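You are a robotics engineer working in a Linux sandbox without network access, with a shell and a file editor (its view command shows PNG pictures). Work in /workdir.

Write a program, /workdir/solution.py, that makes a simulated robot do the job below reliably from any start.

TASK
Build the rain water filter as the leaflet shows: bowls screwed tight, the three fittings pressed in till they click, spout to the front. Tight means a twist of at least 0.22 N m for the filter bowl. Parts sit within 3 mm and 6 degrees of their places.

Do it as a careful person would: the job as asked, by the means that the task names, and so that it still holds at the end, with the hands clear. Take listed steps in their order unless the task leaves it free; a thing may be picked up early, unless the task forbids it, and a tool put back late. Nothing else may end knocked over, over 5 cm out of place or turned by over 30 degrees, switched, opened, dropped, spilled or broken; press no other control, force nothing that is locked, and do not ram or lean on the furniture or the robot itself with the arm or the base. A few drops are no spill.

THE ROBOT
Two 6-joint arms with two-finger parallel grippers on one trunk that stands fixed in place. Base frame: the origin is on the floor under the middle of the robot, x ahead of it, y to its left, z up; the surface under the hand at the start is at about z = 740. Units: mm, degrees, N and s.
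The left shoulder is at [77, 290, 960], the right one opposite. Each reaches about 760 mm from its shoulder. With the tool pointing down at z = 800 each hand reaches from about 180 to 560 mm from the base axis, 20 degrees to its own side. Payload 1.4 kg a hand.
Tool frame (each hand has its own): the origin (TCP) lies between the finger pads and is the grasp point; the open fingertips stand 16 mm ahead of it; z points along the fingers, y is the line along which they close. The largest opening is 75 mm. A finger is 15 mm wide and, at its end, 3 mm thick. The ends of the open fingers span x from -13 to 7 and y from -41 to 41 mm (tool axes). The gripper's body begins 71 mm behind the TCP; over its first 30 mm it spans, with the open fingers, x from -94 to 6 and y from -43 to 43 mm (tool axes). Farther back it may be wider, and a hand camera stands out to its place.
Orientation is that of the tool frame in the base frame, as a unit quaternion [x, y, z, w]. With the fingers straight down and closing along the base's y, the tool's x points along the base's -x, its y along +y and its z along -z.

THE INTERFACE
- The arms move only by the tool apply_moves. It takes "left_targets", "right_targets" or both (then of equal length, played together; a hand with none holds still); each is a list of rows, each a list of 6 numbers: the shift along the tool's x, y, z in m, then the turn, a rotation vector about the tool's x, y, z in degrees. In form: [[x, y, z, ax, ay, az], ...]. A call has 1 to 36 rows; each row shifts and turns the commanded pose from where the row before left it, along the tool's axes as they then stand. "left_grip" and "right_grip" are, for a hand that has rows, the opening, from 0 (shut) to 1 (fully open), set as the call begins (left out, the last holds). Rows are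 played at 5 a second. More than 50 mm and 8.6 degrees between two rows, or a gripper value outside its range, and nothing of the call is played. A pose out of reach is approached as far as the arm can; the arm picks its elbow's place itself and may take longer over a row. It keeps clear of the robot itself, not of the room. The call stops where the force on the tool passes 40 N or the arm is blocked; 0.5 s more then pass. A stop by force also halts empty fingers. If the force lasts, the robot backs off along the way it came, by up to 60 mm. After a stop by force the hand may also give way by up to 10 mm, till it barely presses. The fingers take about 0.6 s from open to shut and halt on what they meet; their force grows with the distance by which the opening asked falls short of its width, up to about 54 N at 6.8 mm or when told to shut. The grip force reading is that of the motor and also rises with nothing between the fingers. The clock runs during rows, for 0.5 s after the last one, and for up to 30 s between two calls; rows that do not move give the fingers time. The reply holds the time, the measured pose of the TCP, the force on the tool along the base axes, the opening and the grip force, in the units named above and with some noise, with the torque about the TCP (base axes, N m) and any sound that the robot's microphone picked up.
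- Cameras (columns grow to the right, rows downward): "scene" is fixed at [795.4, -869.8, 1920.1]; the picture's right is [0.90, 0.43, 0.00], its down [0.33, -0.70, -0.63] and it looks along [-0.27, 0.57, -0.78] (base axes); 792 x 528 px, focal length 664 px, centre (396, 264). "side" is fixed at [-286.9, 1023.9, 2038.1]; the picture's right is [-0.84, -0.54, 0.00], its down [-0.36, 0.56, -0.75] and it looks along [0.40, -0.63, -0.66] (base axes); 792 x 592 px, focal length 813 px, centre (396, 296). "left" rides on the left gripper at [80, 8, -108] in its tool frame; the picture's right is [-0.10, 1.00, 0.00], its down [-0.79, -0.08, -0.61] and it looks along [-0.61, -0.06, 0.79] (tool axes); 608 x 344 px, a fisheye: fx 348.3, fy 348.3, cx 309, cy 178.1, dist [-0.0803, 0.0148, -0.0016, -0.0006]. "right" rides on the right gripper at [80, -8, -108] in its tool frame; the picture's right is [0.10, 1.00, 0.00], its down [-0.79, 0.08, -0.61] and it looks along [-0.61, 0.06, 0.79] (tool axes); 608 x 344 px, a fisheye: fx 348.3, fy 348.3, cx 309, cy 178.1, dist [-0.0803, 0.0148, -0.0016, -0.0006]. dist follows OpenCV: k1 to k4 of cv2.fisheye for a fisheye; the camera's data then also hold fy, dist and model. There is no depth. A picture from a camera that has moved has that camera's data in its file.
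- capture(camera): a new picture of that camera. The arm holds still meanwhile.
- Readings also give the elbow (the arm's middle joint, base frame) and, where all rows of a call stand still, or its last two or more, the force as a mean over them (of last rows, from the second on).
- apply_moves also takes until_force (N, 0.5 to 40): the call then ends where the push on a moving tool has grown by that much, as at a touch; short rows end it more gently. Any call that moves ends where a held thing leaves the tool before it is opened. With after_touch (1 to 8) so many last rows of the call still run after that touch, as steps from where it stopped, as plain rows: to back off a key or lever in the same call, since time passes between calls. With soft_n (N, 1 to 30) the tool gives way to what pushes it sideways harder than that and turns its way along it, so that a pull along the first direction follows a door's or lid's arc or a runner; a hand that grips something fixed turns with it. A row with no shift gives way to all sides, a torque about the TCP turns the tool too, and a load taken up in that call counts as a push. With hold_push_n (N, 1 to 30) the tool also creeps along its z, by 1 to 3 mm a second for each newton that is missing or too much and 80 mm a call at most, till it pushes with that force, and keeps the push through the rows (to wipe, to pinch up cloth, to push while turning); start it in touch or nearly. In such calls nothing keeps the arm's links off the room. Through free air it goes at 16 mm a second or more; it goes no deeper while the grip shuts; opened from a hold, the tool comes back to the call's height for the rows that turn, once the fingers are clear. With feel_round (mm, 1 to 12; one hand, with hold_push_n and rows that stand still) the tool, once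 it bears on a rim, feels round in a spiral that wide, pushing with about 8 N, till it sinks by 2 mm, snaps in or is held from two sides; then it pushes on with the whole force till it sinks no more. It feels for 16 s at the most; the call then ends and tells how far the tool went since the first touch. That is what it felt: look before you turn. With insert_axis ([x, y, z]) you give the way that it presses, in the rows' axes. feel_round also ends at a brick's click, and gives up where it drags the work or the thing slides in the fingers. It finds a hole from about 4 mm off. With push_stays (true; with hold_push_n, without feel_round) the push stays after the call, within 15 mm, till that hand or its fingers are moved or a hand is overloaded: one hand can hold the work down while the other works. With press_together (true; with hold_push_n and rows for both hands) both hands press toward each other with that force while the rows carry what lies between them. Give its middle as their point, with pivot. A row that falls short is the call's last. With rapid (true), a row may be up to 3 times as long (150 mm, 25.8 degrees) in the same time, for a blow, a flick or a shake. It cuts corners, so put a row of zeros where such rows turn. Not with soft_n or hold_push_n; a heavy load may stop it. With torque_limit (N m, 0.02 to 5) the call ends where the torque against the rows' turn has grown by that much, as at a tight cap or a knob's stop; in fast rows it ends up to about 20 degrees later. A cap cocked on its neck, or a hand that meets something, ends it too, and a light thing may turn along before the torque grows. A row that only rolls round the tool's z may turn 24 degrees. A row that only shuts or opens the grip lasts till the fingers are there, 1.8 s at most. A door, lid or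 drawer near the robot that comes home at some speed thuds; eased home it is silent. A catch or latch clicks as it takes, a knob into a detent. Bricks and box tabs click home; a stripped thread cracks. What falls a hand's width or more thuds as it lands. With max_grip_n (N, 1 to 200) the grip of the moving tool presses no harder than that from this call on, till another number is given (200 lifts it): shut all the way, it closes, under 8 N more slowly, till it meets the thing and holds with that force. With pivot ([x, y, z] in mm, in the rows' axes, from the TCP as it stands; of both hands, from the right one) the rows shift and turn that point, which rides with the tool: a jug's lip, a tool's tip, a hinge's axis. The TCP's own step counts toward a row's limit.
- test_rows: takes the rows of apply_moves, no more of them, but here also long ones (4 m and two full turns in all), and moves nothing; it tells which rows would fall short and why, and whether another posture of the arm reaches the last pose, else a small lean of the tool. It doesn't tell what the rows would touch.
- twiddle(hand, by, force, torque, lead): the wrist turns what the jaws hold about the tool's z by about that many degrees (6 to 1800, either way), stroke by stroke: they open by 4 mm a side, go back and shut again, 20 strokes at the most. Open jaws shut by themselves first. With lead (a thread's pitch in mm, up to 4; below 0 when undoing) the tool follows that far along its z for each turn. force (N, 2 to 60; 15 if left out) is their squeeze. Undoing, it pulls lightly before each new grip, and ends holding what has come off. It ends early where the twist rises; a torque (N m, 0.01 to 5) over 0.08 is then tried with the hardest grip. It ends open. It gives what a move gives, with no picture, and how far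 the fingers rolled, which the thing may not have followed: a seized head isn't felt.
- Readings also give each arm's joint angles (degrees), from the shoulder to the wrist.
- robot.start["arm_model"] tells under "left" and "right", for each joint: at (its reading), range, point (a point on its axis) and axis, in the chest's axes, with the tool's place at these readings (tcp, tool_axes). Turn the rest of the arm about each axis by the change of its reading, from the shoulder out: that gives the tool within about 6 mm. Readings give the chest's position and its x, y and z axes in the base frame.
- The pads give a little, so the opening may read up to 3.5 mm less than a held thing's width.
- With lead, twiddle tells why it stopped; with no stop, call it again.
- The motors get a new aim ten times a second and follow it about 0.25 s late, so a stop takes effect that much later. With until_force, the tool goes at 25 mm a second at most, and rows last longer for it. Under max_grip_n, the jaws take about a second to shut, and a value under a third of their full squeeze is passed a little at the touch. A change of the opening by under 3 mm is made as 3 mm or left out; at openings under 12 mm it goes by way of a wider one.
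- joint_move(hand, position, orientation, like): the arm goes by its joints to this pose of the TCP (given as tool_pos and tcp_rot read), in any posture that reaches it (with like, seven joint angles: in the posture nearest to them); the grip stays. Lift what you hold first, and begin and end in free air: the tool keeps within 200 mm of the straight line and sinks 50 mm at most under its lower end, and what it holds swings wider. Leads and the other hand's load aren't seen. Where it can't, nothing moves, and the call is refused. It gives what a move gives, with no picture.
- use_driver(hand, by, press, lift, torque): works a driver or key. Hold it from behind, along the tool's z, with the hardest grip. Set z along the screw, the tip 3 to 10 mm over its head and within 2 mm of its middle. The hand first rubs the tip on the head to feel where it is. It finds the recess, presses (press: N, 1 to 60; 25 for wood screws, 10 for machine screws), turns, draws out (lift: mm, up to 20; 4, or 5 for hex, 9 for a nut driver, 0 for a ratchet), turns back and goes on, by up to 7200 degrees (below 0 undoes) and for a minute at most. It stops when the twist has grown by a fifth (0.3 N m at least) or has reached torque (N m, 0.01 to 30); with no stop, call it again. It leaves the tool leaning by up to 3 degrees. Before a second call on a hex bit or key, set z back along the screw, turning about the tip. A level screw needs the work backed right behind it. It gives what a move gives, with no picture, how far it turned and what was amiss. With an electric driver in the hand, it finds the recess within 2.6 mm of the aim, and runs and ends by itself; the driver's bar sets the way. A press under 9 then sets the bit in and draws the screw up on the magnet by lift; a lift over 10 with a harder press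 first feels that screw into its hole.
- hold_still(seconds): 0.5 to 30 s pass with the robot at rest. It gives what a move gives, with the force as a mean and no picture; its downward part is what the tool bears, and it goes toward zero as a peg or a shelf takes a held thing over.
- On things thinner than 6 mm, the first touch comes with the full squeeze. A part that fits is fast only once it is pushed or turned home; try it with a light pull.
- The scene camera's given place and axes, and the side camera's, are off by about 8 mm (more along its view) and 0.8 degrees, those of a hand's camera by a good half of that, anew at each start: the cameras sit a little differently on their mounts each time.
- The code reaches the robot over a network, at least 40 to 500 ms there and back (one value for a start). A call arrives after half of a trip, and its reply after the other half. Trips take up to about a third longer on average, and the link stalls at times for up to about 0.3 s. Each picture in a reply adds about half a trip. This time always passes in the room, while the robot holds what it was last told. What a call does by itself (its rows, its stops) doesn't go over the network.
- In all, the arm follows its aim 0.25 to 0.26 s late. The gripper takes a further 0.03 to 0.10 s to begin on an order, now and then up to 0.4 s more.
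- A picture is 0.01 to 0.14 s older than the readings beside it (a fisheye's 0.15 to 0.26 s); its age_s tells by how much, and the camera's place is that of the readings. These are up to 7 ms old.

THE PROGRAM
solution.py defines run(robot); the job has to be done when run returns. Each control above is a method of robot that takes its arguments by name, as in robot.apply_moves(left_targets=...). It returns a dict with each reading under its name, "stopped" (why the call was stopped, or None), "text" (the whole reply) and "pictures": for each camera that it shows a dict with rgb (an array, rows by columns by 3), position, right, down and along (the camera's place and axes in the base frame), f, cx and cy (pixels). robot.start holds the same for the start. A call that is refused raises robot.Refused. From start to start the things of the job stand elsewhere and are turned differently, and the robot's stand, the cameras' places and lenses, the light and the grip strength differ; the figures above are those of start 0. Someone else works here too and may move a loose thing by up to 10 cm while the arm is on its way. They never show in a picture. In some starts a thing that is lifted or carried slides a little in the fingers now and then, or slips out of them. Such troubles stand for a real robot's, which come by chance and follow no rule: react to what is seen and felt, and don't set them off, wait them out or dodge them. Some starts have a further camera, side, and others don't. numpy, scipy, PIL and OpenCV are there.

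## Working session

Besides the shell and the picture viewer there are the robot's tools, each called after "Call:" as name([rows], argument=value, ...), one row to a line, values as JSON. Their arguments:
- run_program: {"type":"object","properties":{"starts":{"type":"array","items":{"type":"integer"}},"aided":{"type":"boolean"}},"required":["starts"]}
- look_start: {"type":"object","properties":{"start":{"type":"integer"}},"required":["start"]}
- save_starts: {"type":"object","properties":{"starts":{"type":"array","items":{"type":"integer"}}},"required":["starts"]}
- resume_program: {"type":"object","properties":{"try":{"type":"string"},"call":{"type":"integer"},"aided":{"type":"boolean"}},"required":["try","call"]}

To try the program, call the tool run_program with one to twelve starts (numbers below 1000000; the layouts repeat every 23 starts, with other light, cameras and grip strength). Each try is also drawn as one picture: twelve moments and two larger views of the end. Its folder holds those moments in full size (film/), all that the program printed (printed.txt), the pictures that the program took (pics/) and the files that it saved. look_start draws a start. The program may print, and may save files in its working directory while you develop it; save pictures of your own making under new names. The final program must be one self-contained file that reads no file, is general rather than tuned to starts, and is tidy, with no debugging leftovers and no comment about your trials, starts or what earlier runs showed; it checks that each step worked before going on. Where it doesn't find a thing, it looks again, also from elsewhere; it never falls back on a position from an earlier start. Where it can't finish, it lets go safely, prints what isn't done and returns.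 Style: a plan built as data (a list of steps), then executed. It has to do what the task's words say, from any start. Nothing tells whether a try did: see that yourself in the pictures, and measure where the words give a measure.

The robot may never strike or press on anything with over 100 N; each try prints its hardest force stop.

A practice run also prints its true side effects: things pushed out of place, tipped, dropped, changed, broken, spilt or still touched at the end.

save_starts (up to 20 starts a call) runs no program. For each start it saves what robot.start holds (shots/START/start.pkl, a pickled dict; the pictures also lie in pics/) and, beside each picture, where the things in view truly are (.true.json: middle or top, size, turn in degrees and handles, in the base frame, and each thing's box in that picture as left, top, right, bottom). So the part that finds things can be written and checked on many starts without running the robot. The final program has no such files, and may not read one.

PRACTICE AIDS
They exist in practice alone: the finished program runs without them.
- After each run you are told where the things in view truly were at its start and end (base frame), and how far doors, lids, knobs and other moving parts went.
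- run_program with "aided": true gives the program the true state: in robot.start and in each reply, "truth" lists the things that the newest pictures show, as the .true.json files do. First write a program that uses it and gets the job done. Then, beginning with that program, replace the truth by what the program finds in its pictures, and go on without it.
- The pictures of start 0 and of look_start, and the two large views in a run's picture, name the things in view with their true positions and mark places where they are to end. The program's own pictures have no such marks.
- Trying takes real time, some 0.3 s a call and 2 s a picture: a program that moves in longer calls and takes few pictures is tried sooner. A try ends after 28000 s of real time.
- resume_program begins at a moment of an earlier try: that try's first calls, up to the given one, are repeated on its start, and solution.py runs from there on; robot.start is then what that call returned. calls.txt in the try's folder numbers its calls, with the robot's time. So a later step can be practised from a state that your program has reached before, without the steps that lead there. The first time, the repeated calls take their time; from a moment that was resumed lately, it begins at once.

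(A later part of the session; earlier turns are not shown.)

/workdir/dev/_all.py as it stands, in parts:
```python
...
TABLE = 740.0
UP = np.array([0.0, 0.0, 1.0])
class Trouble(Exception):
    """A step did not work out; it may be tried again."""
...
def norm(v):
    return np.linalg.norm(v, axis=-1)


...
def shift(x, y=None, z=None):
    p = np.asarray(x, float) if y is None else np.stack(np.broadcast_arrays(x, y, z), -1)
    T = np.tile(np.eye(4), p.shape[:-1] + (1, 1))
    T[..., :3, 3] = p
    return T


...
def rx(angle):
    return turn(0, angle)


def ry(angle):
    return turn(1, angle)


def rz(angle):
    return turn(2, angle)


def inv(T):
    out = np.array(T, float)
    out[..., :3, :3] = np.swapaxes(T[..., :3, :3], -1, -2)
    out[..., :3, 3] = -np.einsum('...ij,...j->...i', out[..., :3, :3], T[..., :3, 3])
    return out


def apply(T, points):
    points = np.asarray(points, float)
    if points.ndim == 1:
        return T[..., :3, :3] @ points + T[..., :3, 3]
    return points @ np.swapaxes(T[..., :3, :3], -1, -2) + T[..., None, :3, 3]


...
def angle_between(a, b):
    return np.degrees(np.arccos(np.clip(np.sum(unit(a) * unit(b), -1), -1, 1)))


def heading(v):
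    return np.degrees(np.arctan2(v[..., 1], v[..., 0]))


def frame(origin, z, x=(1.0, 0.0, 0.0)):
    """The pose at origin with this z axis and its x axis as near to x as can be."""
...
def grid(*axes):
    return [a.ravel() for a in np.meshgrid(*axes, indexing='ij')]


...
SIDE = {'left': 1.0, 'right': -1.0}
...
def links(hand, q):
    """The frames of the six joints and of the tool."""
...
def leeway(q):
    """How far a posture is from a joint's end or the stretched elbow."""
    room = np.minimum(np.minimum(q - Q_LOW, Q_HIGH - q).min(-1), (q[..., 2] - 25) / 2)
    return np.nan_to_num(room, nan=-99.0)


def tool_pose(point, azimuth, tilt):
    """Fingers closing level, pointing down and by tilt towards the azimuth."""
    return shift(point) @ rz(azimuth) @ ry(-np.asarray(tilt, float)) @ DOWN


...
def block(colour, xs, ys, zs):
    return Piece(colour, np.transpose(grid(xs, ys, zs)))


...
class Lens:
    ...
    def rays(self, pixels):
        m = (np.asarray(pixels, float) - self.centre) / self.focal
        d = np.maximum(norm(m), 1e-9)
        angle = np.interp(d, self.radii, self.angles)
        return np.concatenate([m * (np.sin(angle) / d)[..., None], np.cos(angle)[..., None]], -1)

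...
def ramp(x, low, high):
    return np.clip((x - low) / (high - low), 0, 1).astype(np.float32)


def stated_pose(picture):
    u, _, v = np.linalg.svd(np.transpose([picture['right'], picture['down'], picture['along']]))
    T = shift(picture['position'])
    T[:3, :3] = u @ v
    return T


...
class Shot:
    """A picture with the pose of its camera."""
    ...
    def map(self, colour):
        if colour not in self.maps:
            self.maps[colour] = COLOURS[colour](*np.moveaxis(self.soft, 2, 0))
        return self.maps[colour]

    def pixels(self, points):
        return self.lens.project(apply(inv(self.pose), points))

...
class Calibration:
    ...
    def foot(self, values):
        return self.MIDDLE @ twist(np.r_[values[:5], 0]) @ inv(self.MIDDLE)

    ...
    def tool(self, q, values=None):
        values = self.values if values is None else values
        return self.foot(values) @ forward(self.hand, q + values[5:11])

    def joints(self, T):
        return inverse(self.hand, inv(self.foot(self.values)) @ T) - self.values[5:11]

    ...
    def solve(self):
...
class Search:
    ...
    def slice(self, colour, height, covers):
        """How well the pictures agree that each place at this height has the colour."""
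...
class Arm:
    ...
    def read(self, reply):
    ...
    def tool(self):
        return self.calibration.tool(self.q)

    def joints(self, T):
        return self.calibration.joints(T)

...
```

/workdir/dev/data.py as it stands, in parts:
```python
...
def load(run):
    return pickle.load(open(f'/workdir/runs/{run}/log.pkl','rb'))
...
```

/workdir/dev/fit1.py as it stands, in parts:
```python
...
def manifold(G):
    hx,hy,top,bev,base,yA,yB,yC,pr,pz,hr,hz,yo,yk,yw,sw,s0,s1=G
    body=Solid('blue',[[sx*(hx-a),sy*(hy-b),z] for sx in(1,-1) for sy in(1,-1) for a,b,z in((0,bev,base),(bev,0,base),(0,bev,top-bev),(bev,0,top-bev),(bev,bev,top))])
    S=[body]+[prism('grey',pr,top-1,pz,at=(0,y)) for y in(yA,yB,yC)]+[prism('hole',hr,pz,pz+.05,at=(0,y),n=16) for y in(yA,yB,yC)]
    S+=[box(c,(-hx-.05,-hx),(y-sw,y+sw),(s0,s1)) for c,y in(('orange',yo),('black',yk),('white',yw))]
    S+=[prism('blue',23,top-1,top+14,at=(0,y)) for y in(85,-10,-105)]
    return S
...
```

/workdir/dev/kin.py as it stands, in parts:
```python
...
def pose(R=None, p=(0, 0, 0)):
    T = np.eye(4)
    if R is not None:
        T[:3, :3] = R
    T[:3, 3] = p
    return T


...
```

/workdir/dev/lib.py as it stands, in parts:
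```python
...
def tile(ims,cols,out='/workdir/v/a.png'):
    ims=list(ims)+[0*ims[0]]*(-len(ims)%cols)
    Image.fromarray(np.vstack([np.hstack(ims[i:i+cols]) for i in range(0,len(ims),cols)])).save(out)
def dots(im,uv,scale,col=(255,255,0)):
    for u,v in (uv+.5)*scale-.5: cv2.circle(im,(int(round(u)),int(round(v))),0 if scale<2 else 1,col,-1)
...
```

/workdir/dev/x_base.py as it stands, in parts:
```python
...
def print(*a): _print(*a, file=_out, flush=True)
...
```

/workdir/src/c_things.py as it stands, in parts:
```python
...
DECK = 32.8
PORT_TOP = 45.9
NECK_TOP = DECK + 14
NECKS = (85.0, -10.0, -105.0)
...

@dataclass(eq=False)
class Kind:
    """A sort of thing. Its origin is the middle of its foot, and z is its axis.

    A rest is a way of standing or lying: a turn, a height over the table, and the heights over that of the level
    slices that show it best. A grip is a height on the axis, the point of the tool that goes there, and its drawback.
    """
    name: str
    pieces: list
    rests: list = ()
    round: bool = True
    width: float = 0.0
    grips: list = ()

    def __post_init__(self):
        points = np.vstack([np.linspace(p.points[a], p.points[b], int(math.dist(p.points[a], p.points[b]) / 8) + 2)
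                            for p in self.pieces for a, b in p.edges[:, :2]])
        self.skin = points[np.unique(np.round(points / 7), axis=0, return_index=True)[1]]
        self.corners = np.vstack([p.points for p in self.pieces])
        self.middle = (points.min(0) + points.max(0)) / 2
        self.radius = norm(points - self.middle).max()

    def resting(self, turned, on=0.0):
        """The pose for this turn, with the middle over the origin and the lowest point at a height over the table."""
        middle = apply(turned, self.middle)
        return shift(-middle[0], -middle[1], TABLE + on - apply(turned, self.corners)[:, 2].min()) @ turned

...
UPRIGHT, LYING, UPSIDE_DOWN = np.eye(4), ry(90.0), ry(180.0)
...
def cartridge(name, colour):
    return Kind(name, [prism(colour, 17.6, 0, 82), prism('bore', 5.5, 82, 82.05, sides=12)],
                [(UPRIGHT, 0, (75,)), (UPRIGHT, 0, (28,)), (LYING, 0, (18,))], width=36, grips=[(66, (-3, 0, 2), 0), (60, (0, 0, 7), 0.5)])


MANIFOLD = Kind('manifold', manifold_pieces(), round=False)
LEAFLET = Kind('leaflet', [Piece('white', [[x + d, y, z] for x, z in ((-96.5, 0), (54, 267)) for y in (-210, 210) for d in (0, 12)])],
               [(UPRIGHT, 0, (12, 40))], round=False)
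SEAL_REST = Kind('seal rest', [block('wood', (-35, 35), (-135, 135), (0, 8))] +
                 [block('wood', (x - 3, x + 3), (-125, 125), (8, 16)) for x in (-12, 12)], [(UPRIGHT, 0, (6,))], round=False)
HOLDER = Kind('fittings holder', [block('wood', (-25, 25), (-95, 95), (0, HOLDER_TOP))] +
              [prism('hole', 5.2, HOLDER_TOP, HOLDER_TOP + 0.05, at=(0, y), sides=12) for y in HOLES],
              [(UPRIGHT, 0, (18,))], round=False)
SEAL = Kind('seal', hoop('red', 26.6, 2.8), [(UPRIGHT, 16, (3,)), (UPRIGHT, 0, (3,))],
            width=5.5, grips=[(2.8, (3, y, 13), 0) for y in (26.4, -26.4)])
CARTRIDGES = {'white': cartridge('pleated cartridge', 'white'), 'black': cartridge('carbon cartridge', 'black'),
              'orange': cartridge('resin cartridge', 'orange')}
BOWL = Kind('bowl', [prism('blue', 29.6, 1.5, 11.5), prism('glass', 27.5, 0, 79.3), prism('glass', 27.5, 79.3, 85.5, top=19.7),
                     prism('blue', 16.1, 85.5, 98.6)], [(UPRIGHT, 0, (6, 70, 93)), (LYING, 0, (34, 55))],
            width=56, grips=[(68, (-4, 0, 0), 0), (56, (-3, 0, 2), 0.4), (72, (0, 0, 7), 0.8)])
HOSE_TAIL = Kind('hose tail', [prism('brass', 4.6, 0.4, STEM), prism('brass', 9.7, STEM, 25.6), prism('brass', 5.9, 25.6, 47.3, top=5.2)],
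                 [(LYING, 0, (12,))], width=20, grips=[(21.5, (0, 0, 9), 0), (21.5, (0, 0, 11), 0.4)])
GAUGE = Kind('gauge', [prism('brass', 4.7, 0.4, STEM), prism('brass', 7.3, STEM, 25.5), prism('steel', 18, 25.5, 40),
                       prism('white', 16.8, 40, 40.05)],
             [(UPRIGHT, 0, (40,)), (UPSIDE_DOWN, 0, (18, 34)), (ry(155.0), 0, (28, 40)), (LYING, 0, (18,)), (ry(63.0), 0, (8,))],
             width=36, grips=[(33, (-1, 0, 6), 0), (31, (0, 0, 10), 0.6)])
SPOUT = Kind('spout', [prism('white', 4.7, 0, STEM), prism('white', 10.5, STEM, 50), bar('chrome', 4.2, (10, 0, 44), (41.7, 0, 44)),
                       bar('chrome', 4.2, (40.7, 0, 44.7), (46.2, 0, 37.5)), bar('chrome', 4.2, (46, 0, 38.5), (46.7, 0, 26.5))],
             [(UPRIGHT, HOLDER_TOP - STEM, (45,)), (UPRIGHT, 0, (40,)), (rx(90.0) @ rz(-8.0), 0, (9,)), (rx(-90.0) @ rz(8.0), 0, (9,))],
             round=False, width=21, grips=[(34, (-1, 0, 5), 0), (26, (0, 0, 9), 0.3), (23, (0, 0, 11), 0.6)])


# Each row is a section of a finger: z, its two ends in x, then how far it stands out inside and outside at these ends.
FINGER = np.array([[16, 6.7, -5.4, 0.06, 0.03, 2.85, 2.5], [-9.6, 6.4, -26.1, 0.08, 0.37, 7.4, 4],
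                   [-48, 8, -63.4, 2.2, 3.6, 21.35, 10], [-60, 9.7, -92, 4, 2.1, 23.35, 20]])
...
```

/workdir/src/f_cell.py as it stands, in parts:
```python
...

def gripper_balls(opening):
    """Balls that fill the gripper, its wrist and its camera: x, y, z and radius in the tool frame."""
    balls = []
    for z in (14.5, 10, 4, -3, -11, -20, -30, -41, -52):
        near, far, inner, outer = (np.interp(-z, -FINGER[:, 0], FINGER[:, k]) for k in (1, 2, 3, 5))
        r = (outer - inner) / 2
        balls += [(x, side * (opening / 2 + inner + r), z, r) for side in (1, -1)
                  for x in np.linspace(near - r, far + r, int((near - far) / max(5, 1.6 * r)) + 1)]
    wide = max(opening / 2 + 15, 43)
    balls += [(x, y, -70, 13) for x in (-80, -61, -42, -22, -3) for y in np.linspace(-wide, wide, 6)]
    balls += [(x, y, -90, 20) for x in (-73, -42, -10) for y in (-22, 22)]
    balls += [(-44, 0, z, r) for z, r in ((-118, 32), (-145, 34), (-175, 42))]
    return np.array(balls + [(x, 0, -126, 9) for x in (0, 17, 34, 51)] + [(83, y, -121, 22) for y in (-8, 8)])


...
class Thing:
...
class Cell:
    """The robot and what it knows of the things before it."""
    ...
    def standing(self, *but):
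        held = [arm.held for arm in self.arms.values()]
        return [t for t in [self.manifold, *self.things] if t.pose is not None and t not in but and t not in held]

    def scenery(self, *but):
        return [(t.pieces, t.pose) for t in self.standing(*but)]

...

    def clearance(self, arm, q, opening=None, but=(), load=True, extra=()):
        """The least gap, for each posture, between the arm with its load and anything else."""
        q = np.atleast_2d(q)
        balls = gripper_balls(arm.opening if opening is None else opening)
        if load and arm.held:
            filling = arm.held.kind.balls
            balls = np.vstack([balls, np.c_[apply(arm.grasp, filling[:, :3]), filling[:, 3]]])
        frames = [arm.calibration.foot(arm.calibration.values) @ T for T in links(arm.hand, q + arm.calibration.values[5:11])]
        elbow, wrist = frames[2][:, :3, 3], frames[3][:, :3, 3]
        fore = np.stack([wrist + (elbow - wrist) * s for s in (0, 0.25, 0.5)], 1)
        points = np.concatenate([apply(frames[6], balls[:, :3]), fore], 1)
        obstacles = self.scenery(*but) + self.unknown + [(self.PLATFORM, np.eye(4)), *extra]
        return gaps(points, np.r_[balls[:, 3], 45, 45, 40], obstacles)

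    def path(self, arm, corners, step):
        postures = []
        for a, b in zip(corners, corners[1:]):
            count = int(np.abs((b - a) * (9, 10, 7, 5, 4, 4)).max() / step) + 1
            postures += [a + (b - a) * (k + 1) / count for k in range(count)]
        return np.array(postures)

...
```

```bash
cd /workdir; export OMP_NUM_THREADS=1 OPENBLAS_NUM_THREADS=1
python3 - <<'E'
p='src/f_cell.py';s=open(p).read()
a=s.index("def gripper_balls");b=s.index("@dataclass(eq=False)\nclass Thing")
new='''@functools.cache
def gripper_balls(opening):
    """Balls that fill the gripper, its wrist and its camera: x, y, z and radius in the tool frame."""
    balls = []
    for z in (14.5, 10, 4, -3, -11, -20, -30, -41, -52):
        near, far, inner, outer = (np.interp(-z, -FINGER[:, 0], FINGER[:, k]) for k in (1, 2, 3, 5))
        r = (outer - inner) / 2
        balls += [(x, side * (opening / 2 + inner + r), z, r) for side in (1, -1)
                  for x in np.linspace(near - r, far + r, int((near - far) / max(5, 1.6 * r)) + 1)]
    wide = max(opening / 2 + 15, 43)
    balls += [(x, y, -70, 13) for x in (-80, -61, -42, -22, -3) for y in np.linspace(-wide, wide, 6)]
    balls += [(x, y, -90, 20) for x in (-73, -42, -10) for y in (-22, 22)]
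    balls += [(-44, 0, z, r) for z, r in ((-118, 32), (-145, 34), (-175, 42))]
    return np.array(balls + [(x, 0, -126, 9) for x in (0, 17, 34, 51)] + [(83, y, -121, 22) for y in (-8, 8)])


def firm_radii(balls):
    """The radii to count against what stands firm, which the fingertips may come closer to."""
    return balls[:, 3] - 5 * ramp(balls[:, 2], -12, 4) * (balls[:, 3] > 0)


def gaps(points, radii, obstacles, far):
    """The least gap, up to far, between each set of balls and the obstacles, given as (pieces, pose)."""
    count = points.shape[1]
    least, points = np.full(len(points), float(far)), points.reshape(-1, 3)
    reach = np.tile(radii, len(least)) + far
    low, high = points.T - reach, points.T + reach
    for pieces, T in obstacles:
        corners = apply(T, np.vstack([piece.points for piece in pieces]))
        near = np.nonzero(low[2] < corners[:, 2].max())[0]
        for axis in (1, 0):
            near = near[(low[axis, near] < corners[:, axis].max()) & (high[axis, near] > corners[:, axis].min())]
        local, rows, radius = apply(inv(T), points[near]), near // count, radii[near % count]
        for piece in pieces if len(near) else ():
            rough = norm(np.maximum(np.maximum(piece.points.min(0) - local, local - piece.points.max(0)), 0))
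            k = np.nonzero((rough - radius < least[rows]) | (rough == 0))[0]
            exact = (local[k] @ piece.normals.T + piece.offsets).max(1, initial=-np.inf)
            np.minimum.at(least, rows[k], np.where(exact > 0, np.maximum(exact, rough[k]), exact) - radius[k])
    return least


'''
s=s[:a]+new+s[b:]
a=s.index("    def clearance(");b=s.index("    def path(")
new='''    def clearance(self, arm, q, opening=None, but=(), extra=(), load=True, far=50):
        """The least gap, for each posture, between the arm with its load and anything else."""
        balls = gripper_balls(round(arm.opening if opening is None else opening))
        if load and arm.held:
            balls = np.vstack([balls, np.pad(apply(arm.grasp, arm.held.kind.skin), ((0, 0), (0, 1)))])
        values = arm.calibration.values
        frames = [arm.calibration.foot(values) @ T for T in links(arm.hand, np.atleast_2d(q) + values[5:11])]
        elbow, wrist = frames[2][:, :3, 3], frames[3][:, :3, 3]
        fore = np.stack([wrist + (elbow - wrist) * s for s in (0, 0.25, 0.5)], 1)
        points = np.concatenate([apply(frames[6], balls[:, :3]), fore], 1)
        radii, lesser = (np.r_[r, 45, 45, 40] for r in (balls[:, 3], firm_radii(balls)))
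        firm, loose = ([(t.pieces, t.pose) for t in self.standing(*but) if (t.kind in FIRM) == wanted] for wanted in (True, False))
        return np.min([(points[..., 2] - lesser).min(1) - TABLE, gaps(points, lesser, firm, far),
                       gaps(points, radii, [*loose, *self.unknown, *extra, (self.PLATFORM, np.eye(4))], far)], 0)

'''
s=s[:a]+new+s[b:]
open(p,'w').write(s)
p='src/c_things.py';s=open(p).read()
s=s.replace('''round=False, width=21, grips=[(34, (-1, 0, 5), 0), (26, (0, 0, 9), 0.3), (23, (0, 0, 11), 0.6)])
''','''round=False, width=21, grips=[(34, (-1, 0, 5), 0), (26, (0, 0, 9), 0.3), (23, (0, 0, 11), 0.6)])
FIRM = (MANIFOLD, SEAL_REST, HOLDER)
''')
open(p,'w').write(s)
E
cat > src/g_plan.py <<'E'


# ---------------------------------------------------------------- choosing grasps

SPINS = np.arange(0.0, 360, 15)
TILTS = np.arange(-180.0, 180, 7.5)
HOVER = 60.0


@functools.cache
def grasps_of(kind):
    """Tool poses in a thing's frame, by grip and tilt and then by spin about its axis, and their drawbacks."""
    tools = np.array([tool_pose((0, 0, height), SPINS, tilt) @ shift(np.negative(pinch))
                      for height, pinch, _ in kind.grips for tilt in TILTS])
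    drawbacks = np.repeat([grip[2] for grip in kind.grips], len(TILTS))[:, None] + 0 * SPINS
    balls = gripper_balls(kind.width + 6)
    gap = gaps(apply(tools.reshape(-1, 4, 4), balls[:, :3]), balls[:, 3] + 3 * (balls[:, 2] < -55), [(kind.pieces, np.eye(4))], 3)
    return tools, np.where(gap.reshape(drawbacks.shape) > 1, drawbacks, np.inf)


@dataclass(eq=False)
class Station:
    """Where a thing is taken from or put. It has to rise by lift to come free; care weighs a tilted hand."""
    pose: np.ndarray
    lift: float = 45.0
    cost: float = 0.0
    care: float = 0.3


@dataclass
class Hold:
    """How a hand gets at a thing: the tool's pose in the thing's frame, the way out, and the opening on it."""
    arm: Arm
    station: Station
    tool: np.ndarray
    way: np.ndarray
    opening: float


def gap_cost(gap):
    return np.where(gap > -2, 10 / np.clip(gap, 1, 20) - 0.5 + 4 * np.maximum(1 - gap, 0), np.inf)


class Planner:
    """Finds the easiest way of getting a thing to a station, with a change of grasp or of hand where that helps."""
    LEG = 4.0

    def __init__(self, cell, thing):
        self.cell, self.thing, self.kind = cell, thing, thing.kind
        self.arms = list(cell.arms.values())
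        self.tools, self.drawbacks = grasps_of(thing.kind)
        self.openings = sorted({min(self.kind.width + 22, 75), self.kind.width + 12}, reverse=True)

    def level_costs(self, station, tools):
        """What can be told of grasps from the table alone."""
        T, balls = station.pose @ tools, gripper_balls(self.openings[-1])
        gap = (T[..., 2, :3] @ balls[:, :3].T + T[..., 2, 3:] - firm_radii(balls)).min(-1) - TABLE
        tilt, roll = angle_between(T[..., :3, 2], -UP), 90 - angle_between(T[..., :3, 1], UP)
        return np.where(gap > 2, station.care * (tilt / 45) ** 2 + (roll / 20) ** 2, np.inf), gap_cost(gap)

    def reach_costs(self, arm, station, tools):
        T = station.pose @ tools
        room = np.minimum(leeway(arm.joints(T)), leeway(arm.joints(shift(0, 0, max(station.lift, HOVER)) @ T)))
        return np.where(room > 2.5, 4 / np.maximum(room, 1), np.inf)

    def gap_costs(self, arm, station, tools):
        """The cost of the gaps round each grasp, with the best way out and opening for it."""
        T = station.pose @ tools

        def least(way, distances, opening, k, extra=()):
            q = arm.joints(shift(way[k] * distances[:, None, None]) @ T[k]).reshape(-1, 6)
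            gap = self.cell.clearance(arm, np.nan_to_num(q), opening, [self.thing], extra, load=False, far=20)
            return np.where(leeway(q) > 1, gap, -99).reshape(len(distances), -1).min(0)

        up = np.tile(UP, (len(T), 1))
        loaded = least(up, np.linspace(0, station.lift, 4), self.kind.width, slice(None))
        best, ways, openings = np.full(len(T), -99.0), up.copy(), np.zeros(len(T))
        for way in (up, -T[:, :3, 2]):
            for opening in self.openings:
                k = np.nonzero((best < np.minimum(loaded, 6)) & (loaded > -2))[0]
                if len(k):
                    gap = least(way, np.array([0, 12, 25, 40, HOVER]), opening, k, [(self.kind.pieces, station.pose)])
                    k, gap = k[gap > best[k] + 0.5], gap[gap > best[k] + 0.5]
                    best[k], ways[k], openings[k] = gap, way[k], opening
        return gap_cost(np.minimum(best, loaded)), ways, openings

    def costs(self, station, exact=True, arms=None, tools=None):
        """The cost of each grasp at a station, by arm; if not exact, as though nothing stood near."""
        drawbacks = self.drawbacks / 2 if tools is None else 0
        tools = self.tools if tools is None else tools
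        level, table = self.level_costs(station, tools)
        out = []
        for arm in arms or self.arms:
            cost = drawbacks + level
            k = np.isfinite(cost)
            cost[k] += self.reach_costs(arm, station, tools[k])
            k = np.isfinite(cost)
            if k.any():
                cost[k] += self.gap_costs(arm, station, tools[k])[0] if exact else table[k]
            out.append(cost)
        return np.array(out)

    def hold(self, arm, station, tool):
        _, ways, openings = self.gap_costs(arm, station, tool[None])
        return Hold(arm, station, tool, ways[0], openings[0])

    def waysides(self):
        """Free spots of the table where the thing can be put down, in its safe rests."""
        x, y, _ = self.cell.manifold.pose[:3, 3]
        spots = np.transpose(grid(np.arange(max(x - 215, 290), x + 130, 20), np.arange(y - 480, y + 490, 20), [TABLE + 15]))
        room = gaps(spots[:, None], np.array([self.kind.radius]), self.cell.scenery(self.thing) + self.cell.unknown, 55)
        worth = room - 0.05 * np.abs(norm(np.abs(spots[:, :2]) - (60, 300)) - 400)
        stations = []
        while len(stations) < 400 and (room > 12).any():
            k = np.argmax(np.where(room > 12, worth, -np.inf))
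            for turned, cost in self.kind.waysides:
                for yaw in [0] if turned[2, 2] > 0.999 and self.kind.round else range(0, 360, 30):
                    stations.append(Station(shift(*spots[k, :2], 0) @ rz(yaw) @ self.kind.resting(turned), cost=cost + 15 / room[k]))
            room = np.where(norm(spots - spots[k]) < 95, 0, room)
        return stations

    def cheapest(self, costs):
        """Costs by arm and grasp; a round thing may be spun freely in the hand, so to speak."""
        return costs.min(-1, keepdims=True) if self.kind.round else costs

    def chain(self, start, goals, tables):
        """The cheapest stations from start to one of the goals, with the cost of each grasp for the first leg."""
        stations = [s for s in tables if s is not start]
        cost = np.array([self.cheapest(tables[s]) for s in stations])
        flat, extra = cost.reshape(len(cost), -1), np.array([s.cost for s in stations])
        is_goal = np.array([s in goals for s in stations])
        rest = np.where(is_goal, extra, np.inf)
        for _ in range(3):
            onward = (flat + rest[:, None]).min(0)
            rest = np.where(is_goal, extra, (flat + onward).min(1) + self.LEG + extra)
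        onward, after = (flat + rest[:, None]).min(0), (flat + rest[:, None]).argmin(0)
        first = tables[start] + onward.reshape(cost.shape[1:]) + self.LEG
        path = [after[self.cheapest(first).argmin()]]
        while not is_goal[path[-1]] and len(path) < 5:
            path.append(after[(flat[path[-1]] + onward).argmin()])
        return [stations[k] for k in path], first

    def first_leg(self, start, goals):
        """The whole way's cost, the hold to take the thing by, and the station to take it to."""
        tables = {s: self.costs(s) for s in [start, *goals[:1]]}
        exact = set(tables)
        tables.update({s: self.costs(s, False) for s in goals[1:]})
        for widen in (False, True):
            if widen:
                tables.update({s: self.costs(s, False) for s in self.waysides()})
            for _ in range(40):
                path, first = self.chain(start, goals, tables)
                if exact.issuperset(path) or not np.isfinite(first.min()):
                    break
                tables.update({s: self.costs(s) for s in path if s not in exact})
                exact.update(path)
            if first.min() < 2 * self.LEG + 5 or not np.isfinite(tables[start].min()):
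                break
        if not np.isfinite(first.min()):
            raise Trouble(f'there is no grasp for the {self.kind.name}')
        arm, *grasp = np.unravel_index(first.argmin(), first.shape)
        self.debug = path, tables
        return first.min(), self.hold(self.arms[arm], start, self.tools[tuple(grasp)]), path[0]
E
python3 - <<'E'
p='/workdir/src/c_things.py';s=open(p).read()
s=s.replace("""    grips: list = ()

""","""    grips: list = ()
    waysides: list = ((np.eye(4), 0),)

""")
s=s.replace("""slices that show it best. A grip is a height on the axis, the point of the tool that goes there, and its drawback.
""","""slices that show it best. A grip is a height on the axis, the point of the tool that goes there, and its drawback.
    A wayside is a turn in which it may be put down on the table for a new grasp, and its drawback.
""")
s=s.replace("""grips=[(66, (-3, 0, 2), 0), (60, (0, 0, 7), 0.5)])""","""grips=[(66, (-3, 0, 2), 0), (60, (0, 0, 7), 0.5)],
                waysides=[(UPRIGHT, 0), (LYING, 3)])""")
s=s.replace("""(72, (0, 0, 7), 0.8)])""","""(72, (0, 0, 7), 0.8)], waysides=[(UPRIGHT, 0), (LYING, 3)])""")
s=s.replace("""(21.5, (0, 0, 11), 0.4)])""","""(21.5, (0, 0, 11), 0.4)], waysides=[(LYING, 0)])""")
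s=s.replace("""(31, (0, 0, 10), 0.6)])""","""(31, (0, 0, 10), 0.6)], waysides=[(ry(63.0), 0), (LYING, 1)])""")
s=s.replace("""(23, (0, 0, 11), 0.6)])
FIRM""","""(23, (0, 0, 11), 0.6)],
             waysides=[(rx(90.0) @ rz(-8.0), 0), (rx(-90.0) @ rz(8.0), 0)])
FIRM""")
open(p,'w').write(s)
E
cat > dev/world.py <<'E'
exec(open('/workdir/dev/lib.py').read())
import time,types
LAY=pickle.load(open('/workdir/dev/layouts.pkl','rb'))
KINDS={'rubber seal':SEAL,'filter bowl':BOWL,'pressure gauge':GAUGE,'outlet spout':SPOUT,'hose tail':HOSE_TAIL,'seal rest':SEAL_REST,'fittings holder':HOLDER,**{k.name:k for k in CARTRIDGES.values()}}
def pose_of(t):
    k=KINDS[t['name']];yaw,tilt=t['yaw'],t['tilt'];c=np.array(t['centre'])
    if k in(SEAL_REST,HOLDER):R=rz(yaw+90.)
    elif k is SPOUT:R=rz(yaw-90.) if tilt<45 else rz(yaw*1.)@rx(90.)@rz(-8.)
    elif k is GAUGE and tilt==155:R=rz(-158.)@ry(155.)
    else:R=rz(yaw*1.)@ry(float(tilt))
    P=k.resting(R,16 if k is SEAL else 10 if k is SPOUT and tilt<6 and c[2]>770 else 0);return shift(c[0],c[1],0)@P
def world(s):
    st=pickle.load(open(f'/workdir/shots/{s}/start.pkl','rb'));M,T=LAY[s]
    cell=Cell(types.SimpleNamespace(start=st));cell.manifold=Thing(MANIFOLD,M)
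    cell.things=[Thing(KINDS[t['name']],pose_of(t)) for t in T if t['name'] in KINDS]+[Thing(LEAFLET,M@shift(230,0,0))]
    return cell
def describe(h):
    T=h.station.pose@h.tool;p=T[:3,3];b=heading(p-(60,300*SIDE[h.arm.hand],0));z=T[:3,2]
    return '%s q%s tilt%d roll%d o%d%s'%(h.arm.hand[0],np.round(h.arm.joints(T)[3:]).astype(int),angle_between(z,-UP),90-angle_between(T[:3,1],UP),h.opening,'' if h.way[2]>.999 else ' back')
E
cat > dev/t20.py <<'E'
exec(open('/workdir/dev/world.py').read())
def goals_for(kind,M,y):
    at=lambda z,yaw=0.:M@shift(0,y,z)@rz(yaw)
    if kind is SEAL:return [Station(at(NECK_TOP+1.5),30,care=.6)],at(DECK)
    if kind is BOWL:return [Station(at(NECK_TOP),88,care=1)],at(NECK_TOP-9.3)
    if kind is SPOUT:return [Station(at(PORT_TOP-9,180.+d),40,cost=abs(d)/60,care=1) for d in(0,*range(-135,0,15),*range(15,136,15))],at(PORT_TOP-12,180.)
    if kind in(GAUGE,HOSE_TAIL):return [Station(at(PORT_TOP-9),40,care=1)],at(PORT_TOP-12)
    return [Station(at(DECK),45,care=.6)],at(DECK)
for s in map(int,sys.argv[1:]):
    cell=world(s);M=cell.manifold.pose;print('start',s,M[:2,3]);T0=time.time()
    steps=[(SEAL,y) for y in NECKS]+list(zip(CARTRIDGES.values(),NECKS))[::-1]+[(BOWL,y) for y in NECKS]+[(HOSE_TAIL,197),(GAUGE,150),(SPOUT,-178)]
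    for kind,y in steps:
        goals,seat=goals_for(kind,M,y);t0=time.time();best=None
        for t in cell.things:
            if t.kind is kind and not t.done:
                p=Planner(cell,t)
                try:r=p.first_leg(Station(t.pose),goals)
                except Trouble as e:r=(np.inf,None,None)
                if best is None or r[0]<best[0][0]:best=(r,t,p)
        (c,h,to),t,p=best
        if h is None:print('   FAIL',kind.name,y)
        elif c>9 or len(p.debug[0])>1:print('  ',kind.name,y,'%.1f'%c,describe(h),[(*np.round(x.pose[:2,3]).astype(int).tolist(),int(angle_between(x.pose[:3,2],UP)),round(float(p.debug[1][x].min()),1)) for x in p.debug[0]],'%.0fs'%(time.time()-t0))
        t.pose=seat;t.done=True
    print('   %.0fs'%(time.time()-T0))
E
timeout 550 python3 dev/t20.py 0 11 22
```

```text
start 0 [ 490. -140.]
   hose tail 197 10.6 r q[-12  71 -47] tilt39 roll-14 o32 [(490, 57, 0, 0.8)] 0s
   7s
start 11 [590. -90.]
   hose tail 197 16.6 r q[ 51  75 -54] tilt16 roll14 o32 [(447, -409, 90, 0.8), (590, 107, 0, 1.3)] 1s
   5s
start 22 [590.  10.]
   hose tail 197 14.0 r q[ 39  81 -37] tilt15 roll0 o42 [(499, -70, 90, 1.1), (590, 207, 0, 1.1)] 2s
   gauge 150 15.7 l q[ 21  53 105] tilt37 roll0 o58 [(455, 350, 90, 0.5), (590, 160, 0, 1.4)] 2s
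   10s
```

```bash
cd /workdir; export OMP_NUM_THREADS=1 OPENBLAS_NUM_THREADS=1
sed -i 's/elif c>9 or/elif c>8.5 or/' dev/t20.py
(timeout 550 python3 dev/t20.py 1 2 3 4 5 6 7 8 9 10 > /tmp/a.txt 2>&1 &) ; timeout 550 python3 dev/t20.py 12 13 14 15 16 17 18 19 20 21 > /tmp/b.txt 2>&1; sleep 15; cat /tmp/a.txt /tmp/b.txt | grep -v '^   [0-9]*s$'
```

```text
start 1 [ 540. -140.]
   bowl -10.0 12.4 r q[ 14  84 -11] tilt31 roll0 o75 [(425, -540, 0, 0.7), (540, -150, 0, 1.0)] 2s
   FAIL bowl -105.0
   hose tail 197 13.7 r q[33 88 19] tilt7 roll0 o42 [(417, -181, 90, 0.8), (540, 57, 0, 1.1)] 1s
start 2 [490. -90.]
   FAIL hose tail 197
   gauge 150 10.3 r q[  5  49 -42] tilt52 roll0 o48 [(490, 60, 0, 0.7)] 0s
   FAIL spout -178
start 3 [ 540. -140.]
   bowl -10.0 8.9 r q[60 84 46] tilt8 roll0 o75 [(540, -150, 0, 1.0)] 0s
   hose tail 197 13.6 r q[ 51  90 -86] tilt0 roll0 o42 [(346, -588, 90, 0.9), (540, 57, 0, 1.1)] 2s
   spout -178 16.4 r q[ 19  95 -41] tilt7 roll-6 o33 [(417, -470, 90, 1.3), (540, -318, 0, 0.8)] 4s
start 4 [ 540. -140.]
   bowl -105.0 15.3 r q[ 50  88 -14] tilt6 roll0 o75 [(368, -575, 90, 0.6), (540, -245, 0, 1.0)] 3s
   hose tail 197 13.6 r q[22 90 76] tilt0 roll0 o42 [(417, -479, 90, 0.8), (540, 57, 0, 1.1)] 2s
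start 5 [490.  10.]
   bowl -105.0 11.1 r q[73 89  7] tilt8 roll0 o75 [(490, -95, 0, 0.9)] 0s
   gauge 150 13.6 r q[ 36 104 -66] tilt15 roll0 o58 [(399, 326, 63, 0.5), (490, 160, 0, 0.6)] 2s
   FAIL spout -178
start 6 [540. -90.]
   gauge 150 17.7 r q[  0  74 -17] tilt45 roll0 o58 [(395, -512, 90, 0.5), (540, 60, 0, 0.9)] 3s
start 7 [490. -90.]
   gauge 150 9.4 r q[ -3  41 -60] tilt52 roll0 o58 [(490, 60, 0, 0.7)] 1s
   spout -178 12.6 r q[65 84 -3] tilt23 roll6 o43 [(490, -268, 0, 0.6)] 2s
start 8 [540. -40.]
   hose tail 197 14.1 l q[ 26 109  56] tilt22 roll0 o42 [(333, 461, 90, 0.8), (540, 157, 0, 0.8)] 2s
   gauge 150 11.6 r q[ 7 86 -5] tilt37 roll0 o58 [(434, -76, 63, 0.6), (540, 110, 0, 0.8)] 3s
   spout -178 8.8 r q[ 57 132 107] tilt45 roll-6 o33 back [(540, -218, 0, 1.0)] 1s
start 9 [540. -40.]
   bowl -105.0 9.9 r q[ 68  93 -22] tilt8 roll0 o75 [(540, -145, 0, 1.0)] 0s
   hose tail 197 13.9 r q[24 97 28] tilt15 roll0 o42 [(425, -84, 90, 0.9), (540, 157, 0, 0.8)] 2s
   FAIL gauge 150
   spout -178 8.6 r q[-17  51 -63] tilt45 roll-6 o33 back [(540, -218, 0, 1.0)] 1s
start 10 [ 540. -190.]
   bowl -10.0 9.1 r q[  43   98 -104] tilt8 roll0 o75 [(540, -200, 0, 1.0)] 2s
   bowl -105.0 15.3 r q[ 52  87 -23] tilt6 roll0 o75 [(368, -585, 90, 0.6), (540, -295, 0, 0.9)] 2s
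   hose tail 197 14.0 r q[17 90  0] tilt15 roll0 o42 [(413, -551, 90, 0.9), (540, 7, 0, 1.3)] 2s
   gauge 150 13.1 l q[ 16 134  59] tilt51 roll-6 o58 [(365, 268, 63, 0.5), (540, -40, 0, 1.5)] 4s
   spout -178 13.8 r q[ 63  89 -15] tilt23 roll6 o33 [(540, -368, 0, 0.8)] 4s
start 12 [490. -90.]
   bowl -10.0 9.2 r q[-25  84  -4] tilt53 roll0 o75 [(490, -100, 0, 0.9)] 3s
   bowl -105.0 15.4 r q[ 40  82 -22] tilt21 roll0 o75 [(335, -427, 90, 0.6), (490, -195, 0, 0.8)] 3s
   FAIL hose tail 197
   spout -178 15.5 r q[ 39  83 -14] tilt7 roll6 o43 [(375, -582, 90, 1.4), (490, -268, 0, 0.6)] 5s
start 13 [490. -90.]
   gauge 150 9.4 r q[-20  91   1] tilt52 roll0 o58 [(490, 60, 0, 0.7)] 0s
start 14 [540. -40.]
   hose tail 197 13.4 r q[22 90 45] tilt0 roll0 o42 [(397, -101, 90, 0.8), (540, 157, 0, 0.8)] 1s
start 15 [540. -90.]
   gauge 150 9.6 r q[ 12 142  87] tilt52 roll0 o58 [(540, 60, 0, 0.9)] 0s
   spout -178 12.5 r q[54 70 39] tilt23 roll6 o43 [(540, -268, 0, 0.8)] 1s
start 16 [490.  10.]
   hose tail 197 14.5 r q[ 16  73 -47] tilt22 roll0 o32 [(414, -10, 90, 1.1), (490, 207, 0, 0.6)] 2s
   gauge 150 12.4 r q[ 34  61 -47] tilt37 roll0 o58 [(406, 61, 63, 0.6), (490, 160, 0, 0.6)] 5s
   spout -178 18.5 r q[29 80 24] tilt10 roll7 o43 [(310, -495, 90, 1.3), (490, -168, 0, 0.9)] 6s
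start 17 [540. -40.]
   gauge 150 16.1 l q[-20  90   0] tilt45 roll0 o58 [(345, 460, 90, 0.5), (540, 110, 0, 0.8)] 4s
   spout -178 15.6 r q[ 51  84 -36] tilt7 roll6 o43 [(500, -448, 90, 1.3), (540, -218, 0, 1.0)] 3s
start 18 [540.  10.]
   bowl -105.0 8.5 r q[ 22  49 -57] tilt54 roll-14 o75 back [(540, -95, 0, 1.2)] 0s
   hose tail 197 17.0 l q[ 12  94 -28] tilt26 roll14 o32 [(313, 431, 90, 0.8), (540, 207, 0, 0.7)] 2s
   gauge 150 15.3 r q[ 36 127 -79] tilt37 roll0 o58 [(374, -366, 63, 0.5), (540, 160, 0, 0.7)] 3s
   spout -178 13.1 r q[48 66  0] tilt31 roll21 o33 [(540, -168, 0, 1.0)] 3s
start 19 [ 490. -140.]
   hose tail 197 10.4 r q[ 46  65 -53] tilt30 roll0 o42 [(490, 57, 0, 0.8)] 0s
   spout -178 25.9 r q[ 65  80 -26] tilt37 roll22 o33 [(355, -612, 90, 1.4), (490, -318, 0, 0.6)] 4s
start 20 [490.  10.]
   gauge 150 13.5 r q[37 82 33] tilt15 roll0 o58 [(399, 326, 63, 0.5), (490, 160, 0, 0.6)] 2s
   spout -178 35.9 r q[49 95  7] tilt23 roll-6 o43 [(445, -358, 90, 1.3), (490, -168, 0, 0.9)] 5s
start 21 [590. -90.]
   bowl -105.0 20.0 r q[27 80 71] tilt30 roll29 o68 back [(418, -545, 90, 0.6), (590, -195, 0, 1.2)] 2s
   gauge 150 12.9 r q[-37  49 -30] tilt60 roll0 o58 [(590, 60, 0, 1.5)] 0s
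```

```bash
cd /workdir; export OMP_NUM_THREADS=1 OPENBLAS_NUM_THREADS=1
cat > dev/t21.py <<'E'
exec(open('/workdir/dev/world.py').read())
for s,kind,near in [(1,BOWL,(677,-335)),(2,SPOUT,(262,-349)),(5,SPOUT,(245,-225)),(20,SPOUT,(267,-244)),(19,SPOUT,(244,-435)),(9,GAUGE,(636,2)),(2,HOSE_TAIL,(567,-117)),(21,BOWL,(660,-358))]:
    cell=world(s);t=min([t for t in cell.things if t.kind is kind],key=lambda t:norm(t.pose[:2,3]-near));p=Planner(cell,t);st=Station(t.pose)
    opt=p.costs(st,False);ex=p.costs(st);print(s,kind.name,'opt',np.isfinite(opt).sum((1,2)),opt.min().round(1),'exact',np.isfinite(ex).sum((1,2)),ex.min().round(1))
    for k in np.argsort(opt.ravel())[:40:8]:
        a,*g=np.unravel_index(k,opt.shape)
        if not np.isfinite(opt.ravel()[k]):break
        arm=p.arms[a];T=t.pose@p.tools[tuple(g)];balls=gripper_balls(kind.width+12)
        G={o.kind.name:gaps(apply(T[None],balls[:,:3]),balls[:,3],[(o.pieces,o.pose)],30)[0] for o in cell.standing()};G['platform']=gaps(apply(T[None],balls[:,:3]),balls[:,3],[(cell.PLATFORM,np.eye(4))],30)[0]
        print('    ',describe(p.hold(arm,st,p.tools[tuple(g)])),opt.ravel()[k].round(1),ex.ravel()[k].round(1),{n:round(v) for n,v in G.items() if v<15})
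E
python3 dev/t21.py
```

```text
1 bowl opt [0 8] 5.0 exact [0 0] inf
     r q[20 77 95] tilt33 roll29 o0 5.0 inf {'bowl': -9, 'leaflet': -6}
2 spout opt [ 0 37] 1.2 exact [0 0] inf
     r q[19 83  7] tilt7 roll6 o0 1.2 inf {'bowl': 5, 'spout': 6, 'platform': -41}
     r q[39 94 16] tilt16 roll-7 o0 1.5 inf {'bowl': -13, 'fittings holder': 6, 'spout': 1, 'platform': -4}
     r q[-1 85  9] tilt16 roll6 o0 1.9 inf {'spout': 5, 'platform': -57}
     r q[-24  89  13] tilt30 roll6 o0 3.6 inf {'spout': 5, 'platform': -39}
     r q[ 45  70 -10] tilt31 roll21 o0 5.1 inf {'bowl': -19, 'spout': 6, 'platform': -30}
5 spout opt [18 80] 1.3 exact [0 0] inf
     r q[11 85 44] tilt7 roll6 o0 1.3 inf {'spout': 6, 'platform': -41}
     r q[10 85 43] tilt7 roll6 o0 1.5 inf {'spout': 4, 'platform': -43}
     r q[ 1 98 55] tilt16 roll6 o0 1.7 inf {'spout': 6, 'platform': -59}
     l q[36 96 33] tilt23 roll-7 o0 1.9 inf {'spout': 6, 'platform': -46}
     r q[ 16 105 -93] tilt16 roll7 o0 2.0 inf {'spout': 6, 'platform': -48}
20 spout opt [20 59] 1.2 exact [0 1] 21.4
     r q[22 97  6] tilt7 roll-6 o0 1.2 inf {'fittings holder': 8, 'spout': 6, 'platform': -41}
     r q[ 3 99  5] tilt16 roll-6 o0 1.5 inf {'fittings holder': 14, 'spout': 6, 'platform': -59}
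     r q[49 84 -6] tilt23 roll7 o0 1.7 inf {'fittings holder': -7, 'spout': 6}
     r q[57 84 -6] tilt30 roll7 o0 1.9 inf {'fittings holder': -8, 'spout': 6}
     r q[56 94  7] tilt30 roll-6 o0 2.2 inf {'fittings holder': -7, 'spout': 5}
19 spout opt [ 0 61] 1.2 exact [0 4] 6.5
     r q[21 97 -7] tilt7 roll-6 o0 1.2 inf {'fittings holder': 12, 'spout': 6, 'platform': -41}
     r q[ 1 95 -9] tilt16 roll-6 o0 1.5 inf {'spout': 6, 'platform': -59}
     r q[ 51  88 -15] tilt23 roll7 o0 1.7 inf {'fittings holder': 5, 'spout': 6, 'platform': -4}
     r q[ 59  89 -14] tilt30 roll7 o33 1.9 11.6 {'fittings holder': 1, 'spout': 6}
     r q[56 99 -2] tilt30 roll-6 o33 2.2 inf {'fittings holder': -4, 'spout': 5}
9 gauge opt [27 26] 0.6 exact [7 7] 1.3
     l q[-4 94  3] tilt52 roll0 o0 0.6 inf {'manifold': -12, 'gauge': 6}
     r q[14 95  5] tilt45 roll0 o58 0.6 10.5 {'manifold': 1, 'gauge': 6}
     l q[-5 94  3] tilt52 roll0 o0 0.9 inf {'manifold': -10, 'gauge': 6}
     r q[  1 109  16] tilt52 roll0 o58 0.9 20.3 {'manifold': -1, 'gauge': 6}
     l q[ 12 121  28] tilt52 roll0 o58 1.0 20.4 {'manifold': -1, 'gauge': 6}
2 hose tail opt [ 5 41] 1.8 exact [ 0 14] 2.8
     r q[ 63 112 -92] tilt22 roll0 o0 1.8 inf {'manifold': -12, 'hose tail': 6}
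     r q[ 60 135  85] tilt45 roll0 o0 2.0 inf {'manifold': -24, 'hose tail': 6}
     r q[ 32  96 -97] tilt16 roll-14 o0 2.6 inf {'manifold': -9, 'hose tail': 6}
     r q[ 30 109  78] tilt26 roll14 o32 3.3 inf {'manifold': -2, 'hose tail': 6}
     r q[36 93 73] tilt16 roll14 o32 3.9 6.0 {'manifold': 2, 'hose tail': 6}
21 bowl opt [ 0 20] 2.3 exact [ 0 12] 3.2
     r q[ 46 118  80] tilt34 roll14 o75 2.3 3.4 {}
     r q[ 44 142  84] tilt54 roll14 o0 2.8 inf {'manifold': -26}
     r q[22 89 73] tilt31 roll29 o68 back 5.8 5.8 {}
```

```bash
cd /workdir; export OMP_NUM_THREADS=1 OPENBLAS_NUM_THREADS=1
cat > dev/t22.py <<'E'
exec(open('/workdir/dev/world.py').read())
ims=[]
B=block('dark',(-100,200),(-460,460),(820,900))
for s in(0,5):
  st=pickle.load(open(f'/workdir/shots/{s}/start.pkl','rb'))
  for c in('scene','side'):
    if c not in st['pictures']:continue
    p=st['pictures'][c];sh=Shot(p,stated_pose(p),[]);im=cv2.resize((255*(p['rgb']/255.)**.5).astype('u1'),None,fx=2,fy=2,interpolation=cv2.INTER_CUBIC)
    for a,b in B.edges[:,:2]:
        uv=sh.pixels(np.linspace(B.points[a],B.points[b],40));dots(im,uv,2,(255,0,255))
    c0=(sh.pixels(np.array([[50,0,860.]]))[0]*2).astype(int);im=np.pad(im,((400,400),(400,400),(0,0)))
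    ims.append(im[c0[1]+100:c0[1]+760,c0[0]+50:c0[0]+750]);print(s,c,c0-[350,300])
tile(ims[:2],2)
E
python3 dev/t22.py
```

```text
0 scene [176  59]
0 side [721 490]
5 scene [129  59]
5 side [141 381]
```

View /workdir/v/a.png

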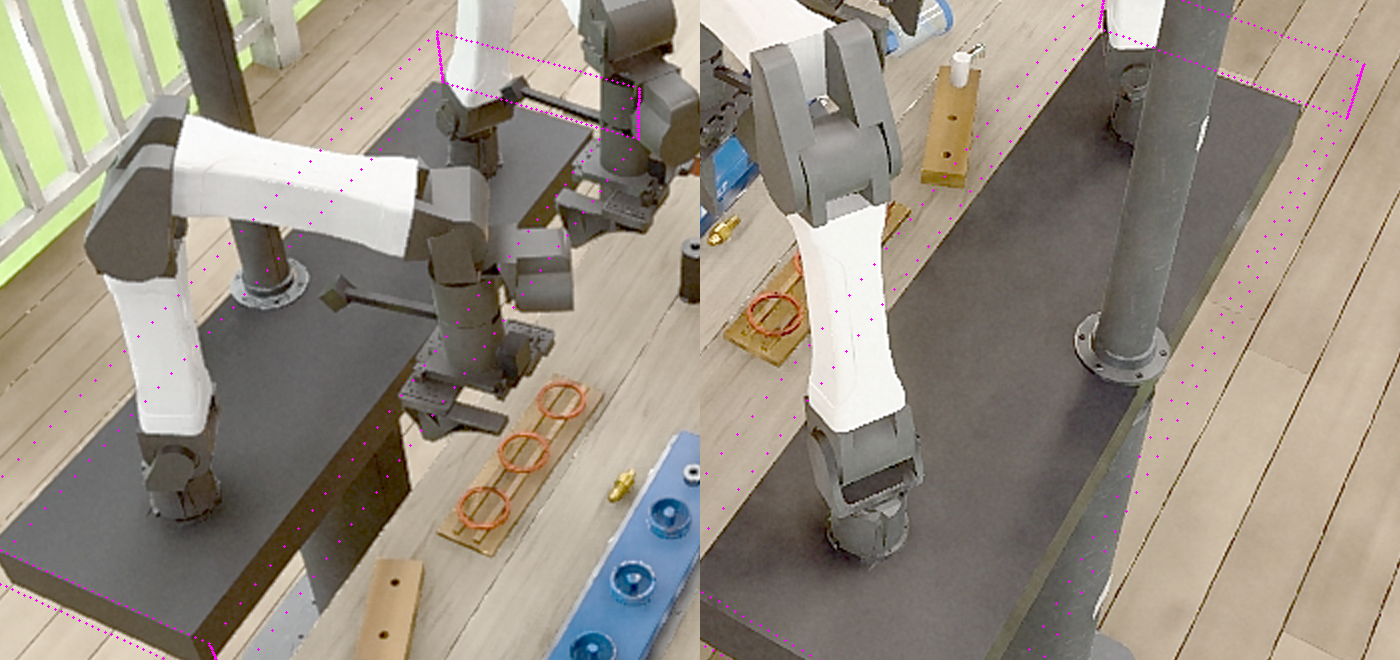

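```bash
cd /workdir; export OMP_NUM_THREADS=1 OPENBLAS_NUM_THREADS=1
cat > dev/t22.py <<'E'
exec(open('/workdir/dev/world.py').read())
st=pickle.load(open(f'/workdir/shots/0/start.pkl','rb'))
S={c:Shot(st['pictures'][c],stated_pose(st['pictures'][c]),[]) for c in('scene','side')}
def ray(c,u,v):
    o={'scene':(176,59),'side':(21,490)}[c];px=(np.array([u,v])+o+.5)/2-.5;s=S[c];return s.pose[:3,3],s.pose[:3,:3]@s.lens.rays(px)
def tri(a,b):
    A=sum(np.eye(3)-np.outer(d,d) for o,d in(a,b));return np.linalg.solve(A,sum((np.eye(3)-np.outer(d,d))@o for o,d in(a,b)))
print(tri(ray('scene',190,637),ray('side',1102,43)),tri(ray('scene',-2,548),ray('side',1301,104)),tri(ray('scene',268,285),ray('side',1122,345)))
for z in(880,893):
  for c,u,v in[('scene',190,637),('scene',593,132),('scene',443,84),('side',1102,43),('side',1301,104),('side',700,563),('side',900,297),('scene',400,375),('scene',185,500),('side',868,540)]:
    o,d=ray(c,u,v);print(z,c,o+d*(z-o[2])/d[2])
o,d=ray('scene',593,132);p=o+d*(890-o[2])/d[2]
ims=[];B=block('dark',(-65,165),(-420,420),(853,893))
for s in(0,5,9,14):
  st=pickle.load(open(f'/workdir/shots/{s}/start.pkl','rb'))
  for c in('scene',):
    p=st['pictures'][c];sh=Shot(p,stated_pose(p),[]);im=cv2.resize((255*(p['rgb']/255.)**.5).astype('u1'),None,fx=2,fy=2,interpolation=cv2.INTER_CUBIC)
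    for a,b in B.edges[:,:2]:
        uv=sh.pixels(np.linspace(B.points[a],B.points[b],60));dots(im,uv,2,(255,0,255))
    c0=(sh.pixels(np.array([[50,0,860.]]))[0]*2).astype(int);im=np.pad(im,((400,400),(400,400),(0,0)))
    ims.append(im[c0[1]+140:c0[1]+800,c0[0]+20:c0[0]+720])
tile(ims[:4:3],2)
E
python3 dev/t22.py
```

```text
[ 163.25 -429.5   838.69] [ -65.84 -434.43  850.74] [-40.99  -6.24 851.2 ]
880 scene [ 168.55 -453.73  880.  ]
880 scene [175.04 376.03 880.  ]
880 scene [-48.28 383.68 880.  ]
880 side [ 161.19 -363.17  880.  ]
880 side [ -60.99 -383.22  880.  ]
880 side [162.61 429.19 880.  ]
880 side [166.49  89.79 880.  ]
880 scene [172.28 -90.49 880.  ]
880 scene [  67.69 -326.52  880.  ]
880 side [ 58.38 336.62 880.  ]
893 scene [ 176.39 -458.93  893.  ]
893 scene [182.79 360.46 893.  ]
893 scene [-37.74 368.01 893.  ]
893 side [ 156.16 -347.6   893.  ]
893 side [ -63.53 -367.42  893.  ]
893 side [157.56 435.86 893.  ]
893 side [161.4  100.28 893.  ]
893 scene [ 180.06 -100.23  893.  ]
893 scene [  76.78 -333.31  893.  ]
893 side [ 54.51 344.33 893.  ]
```

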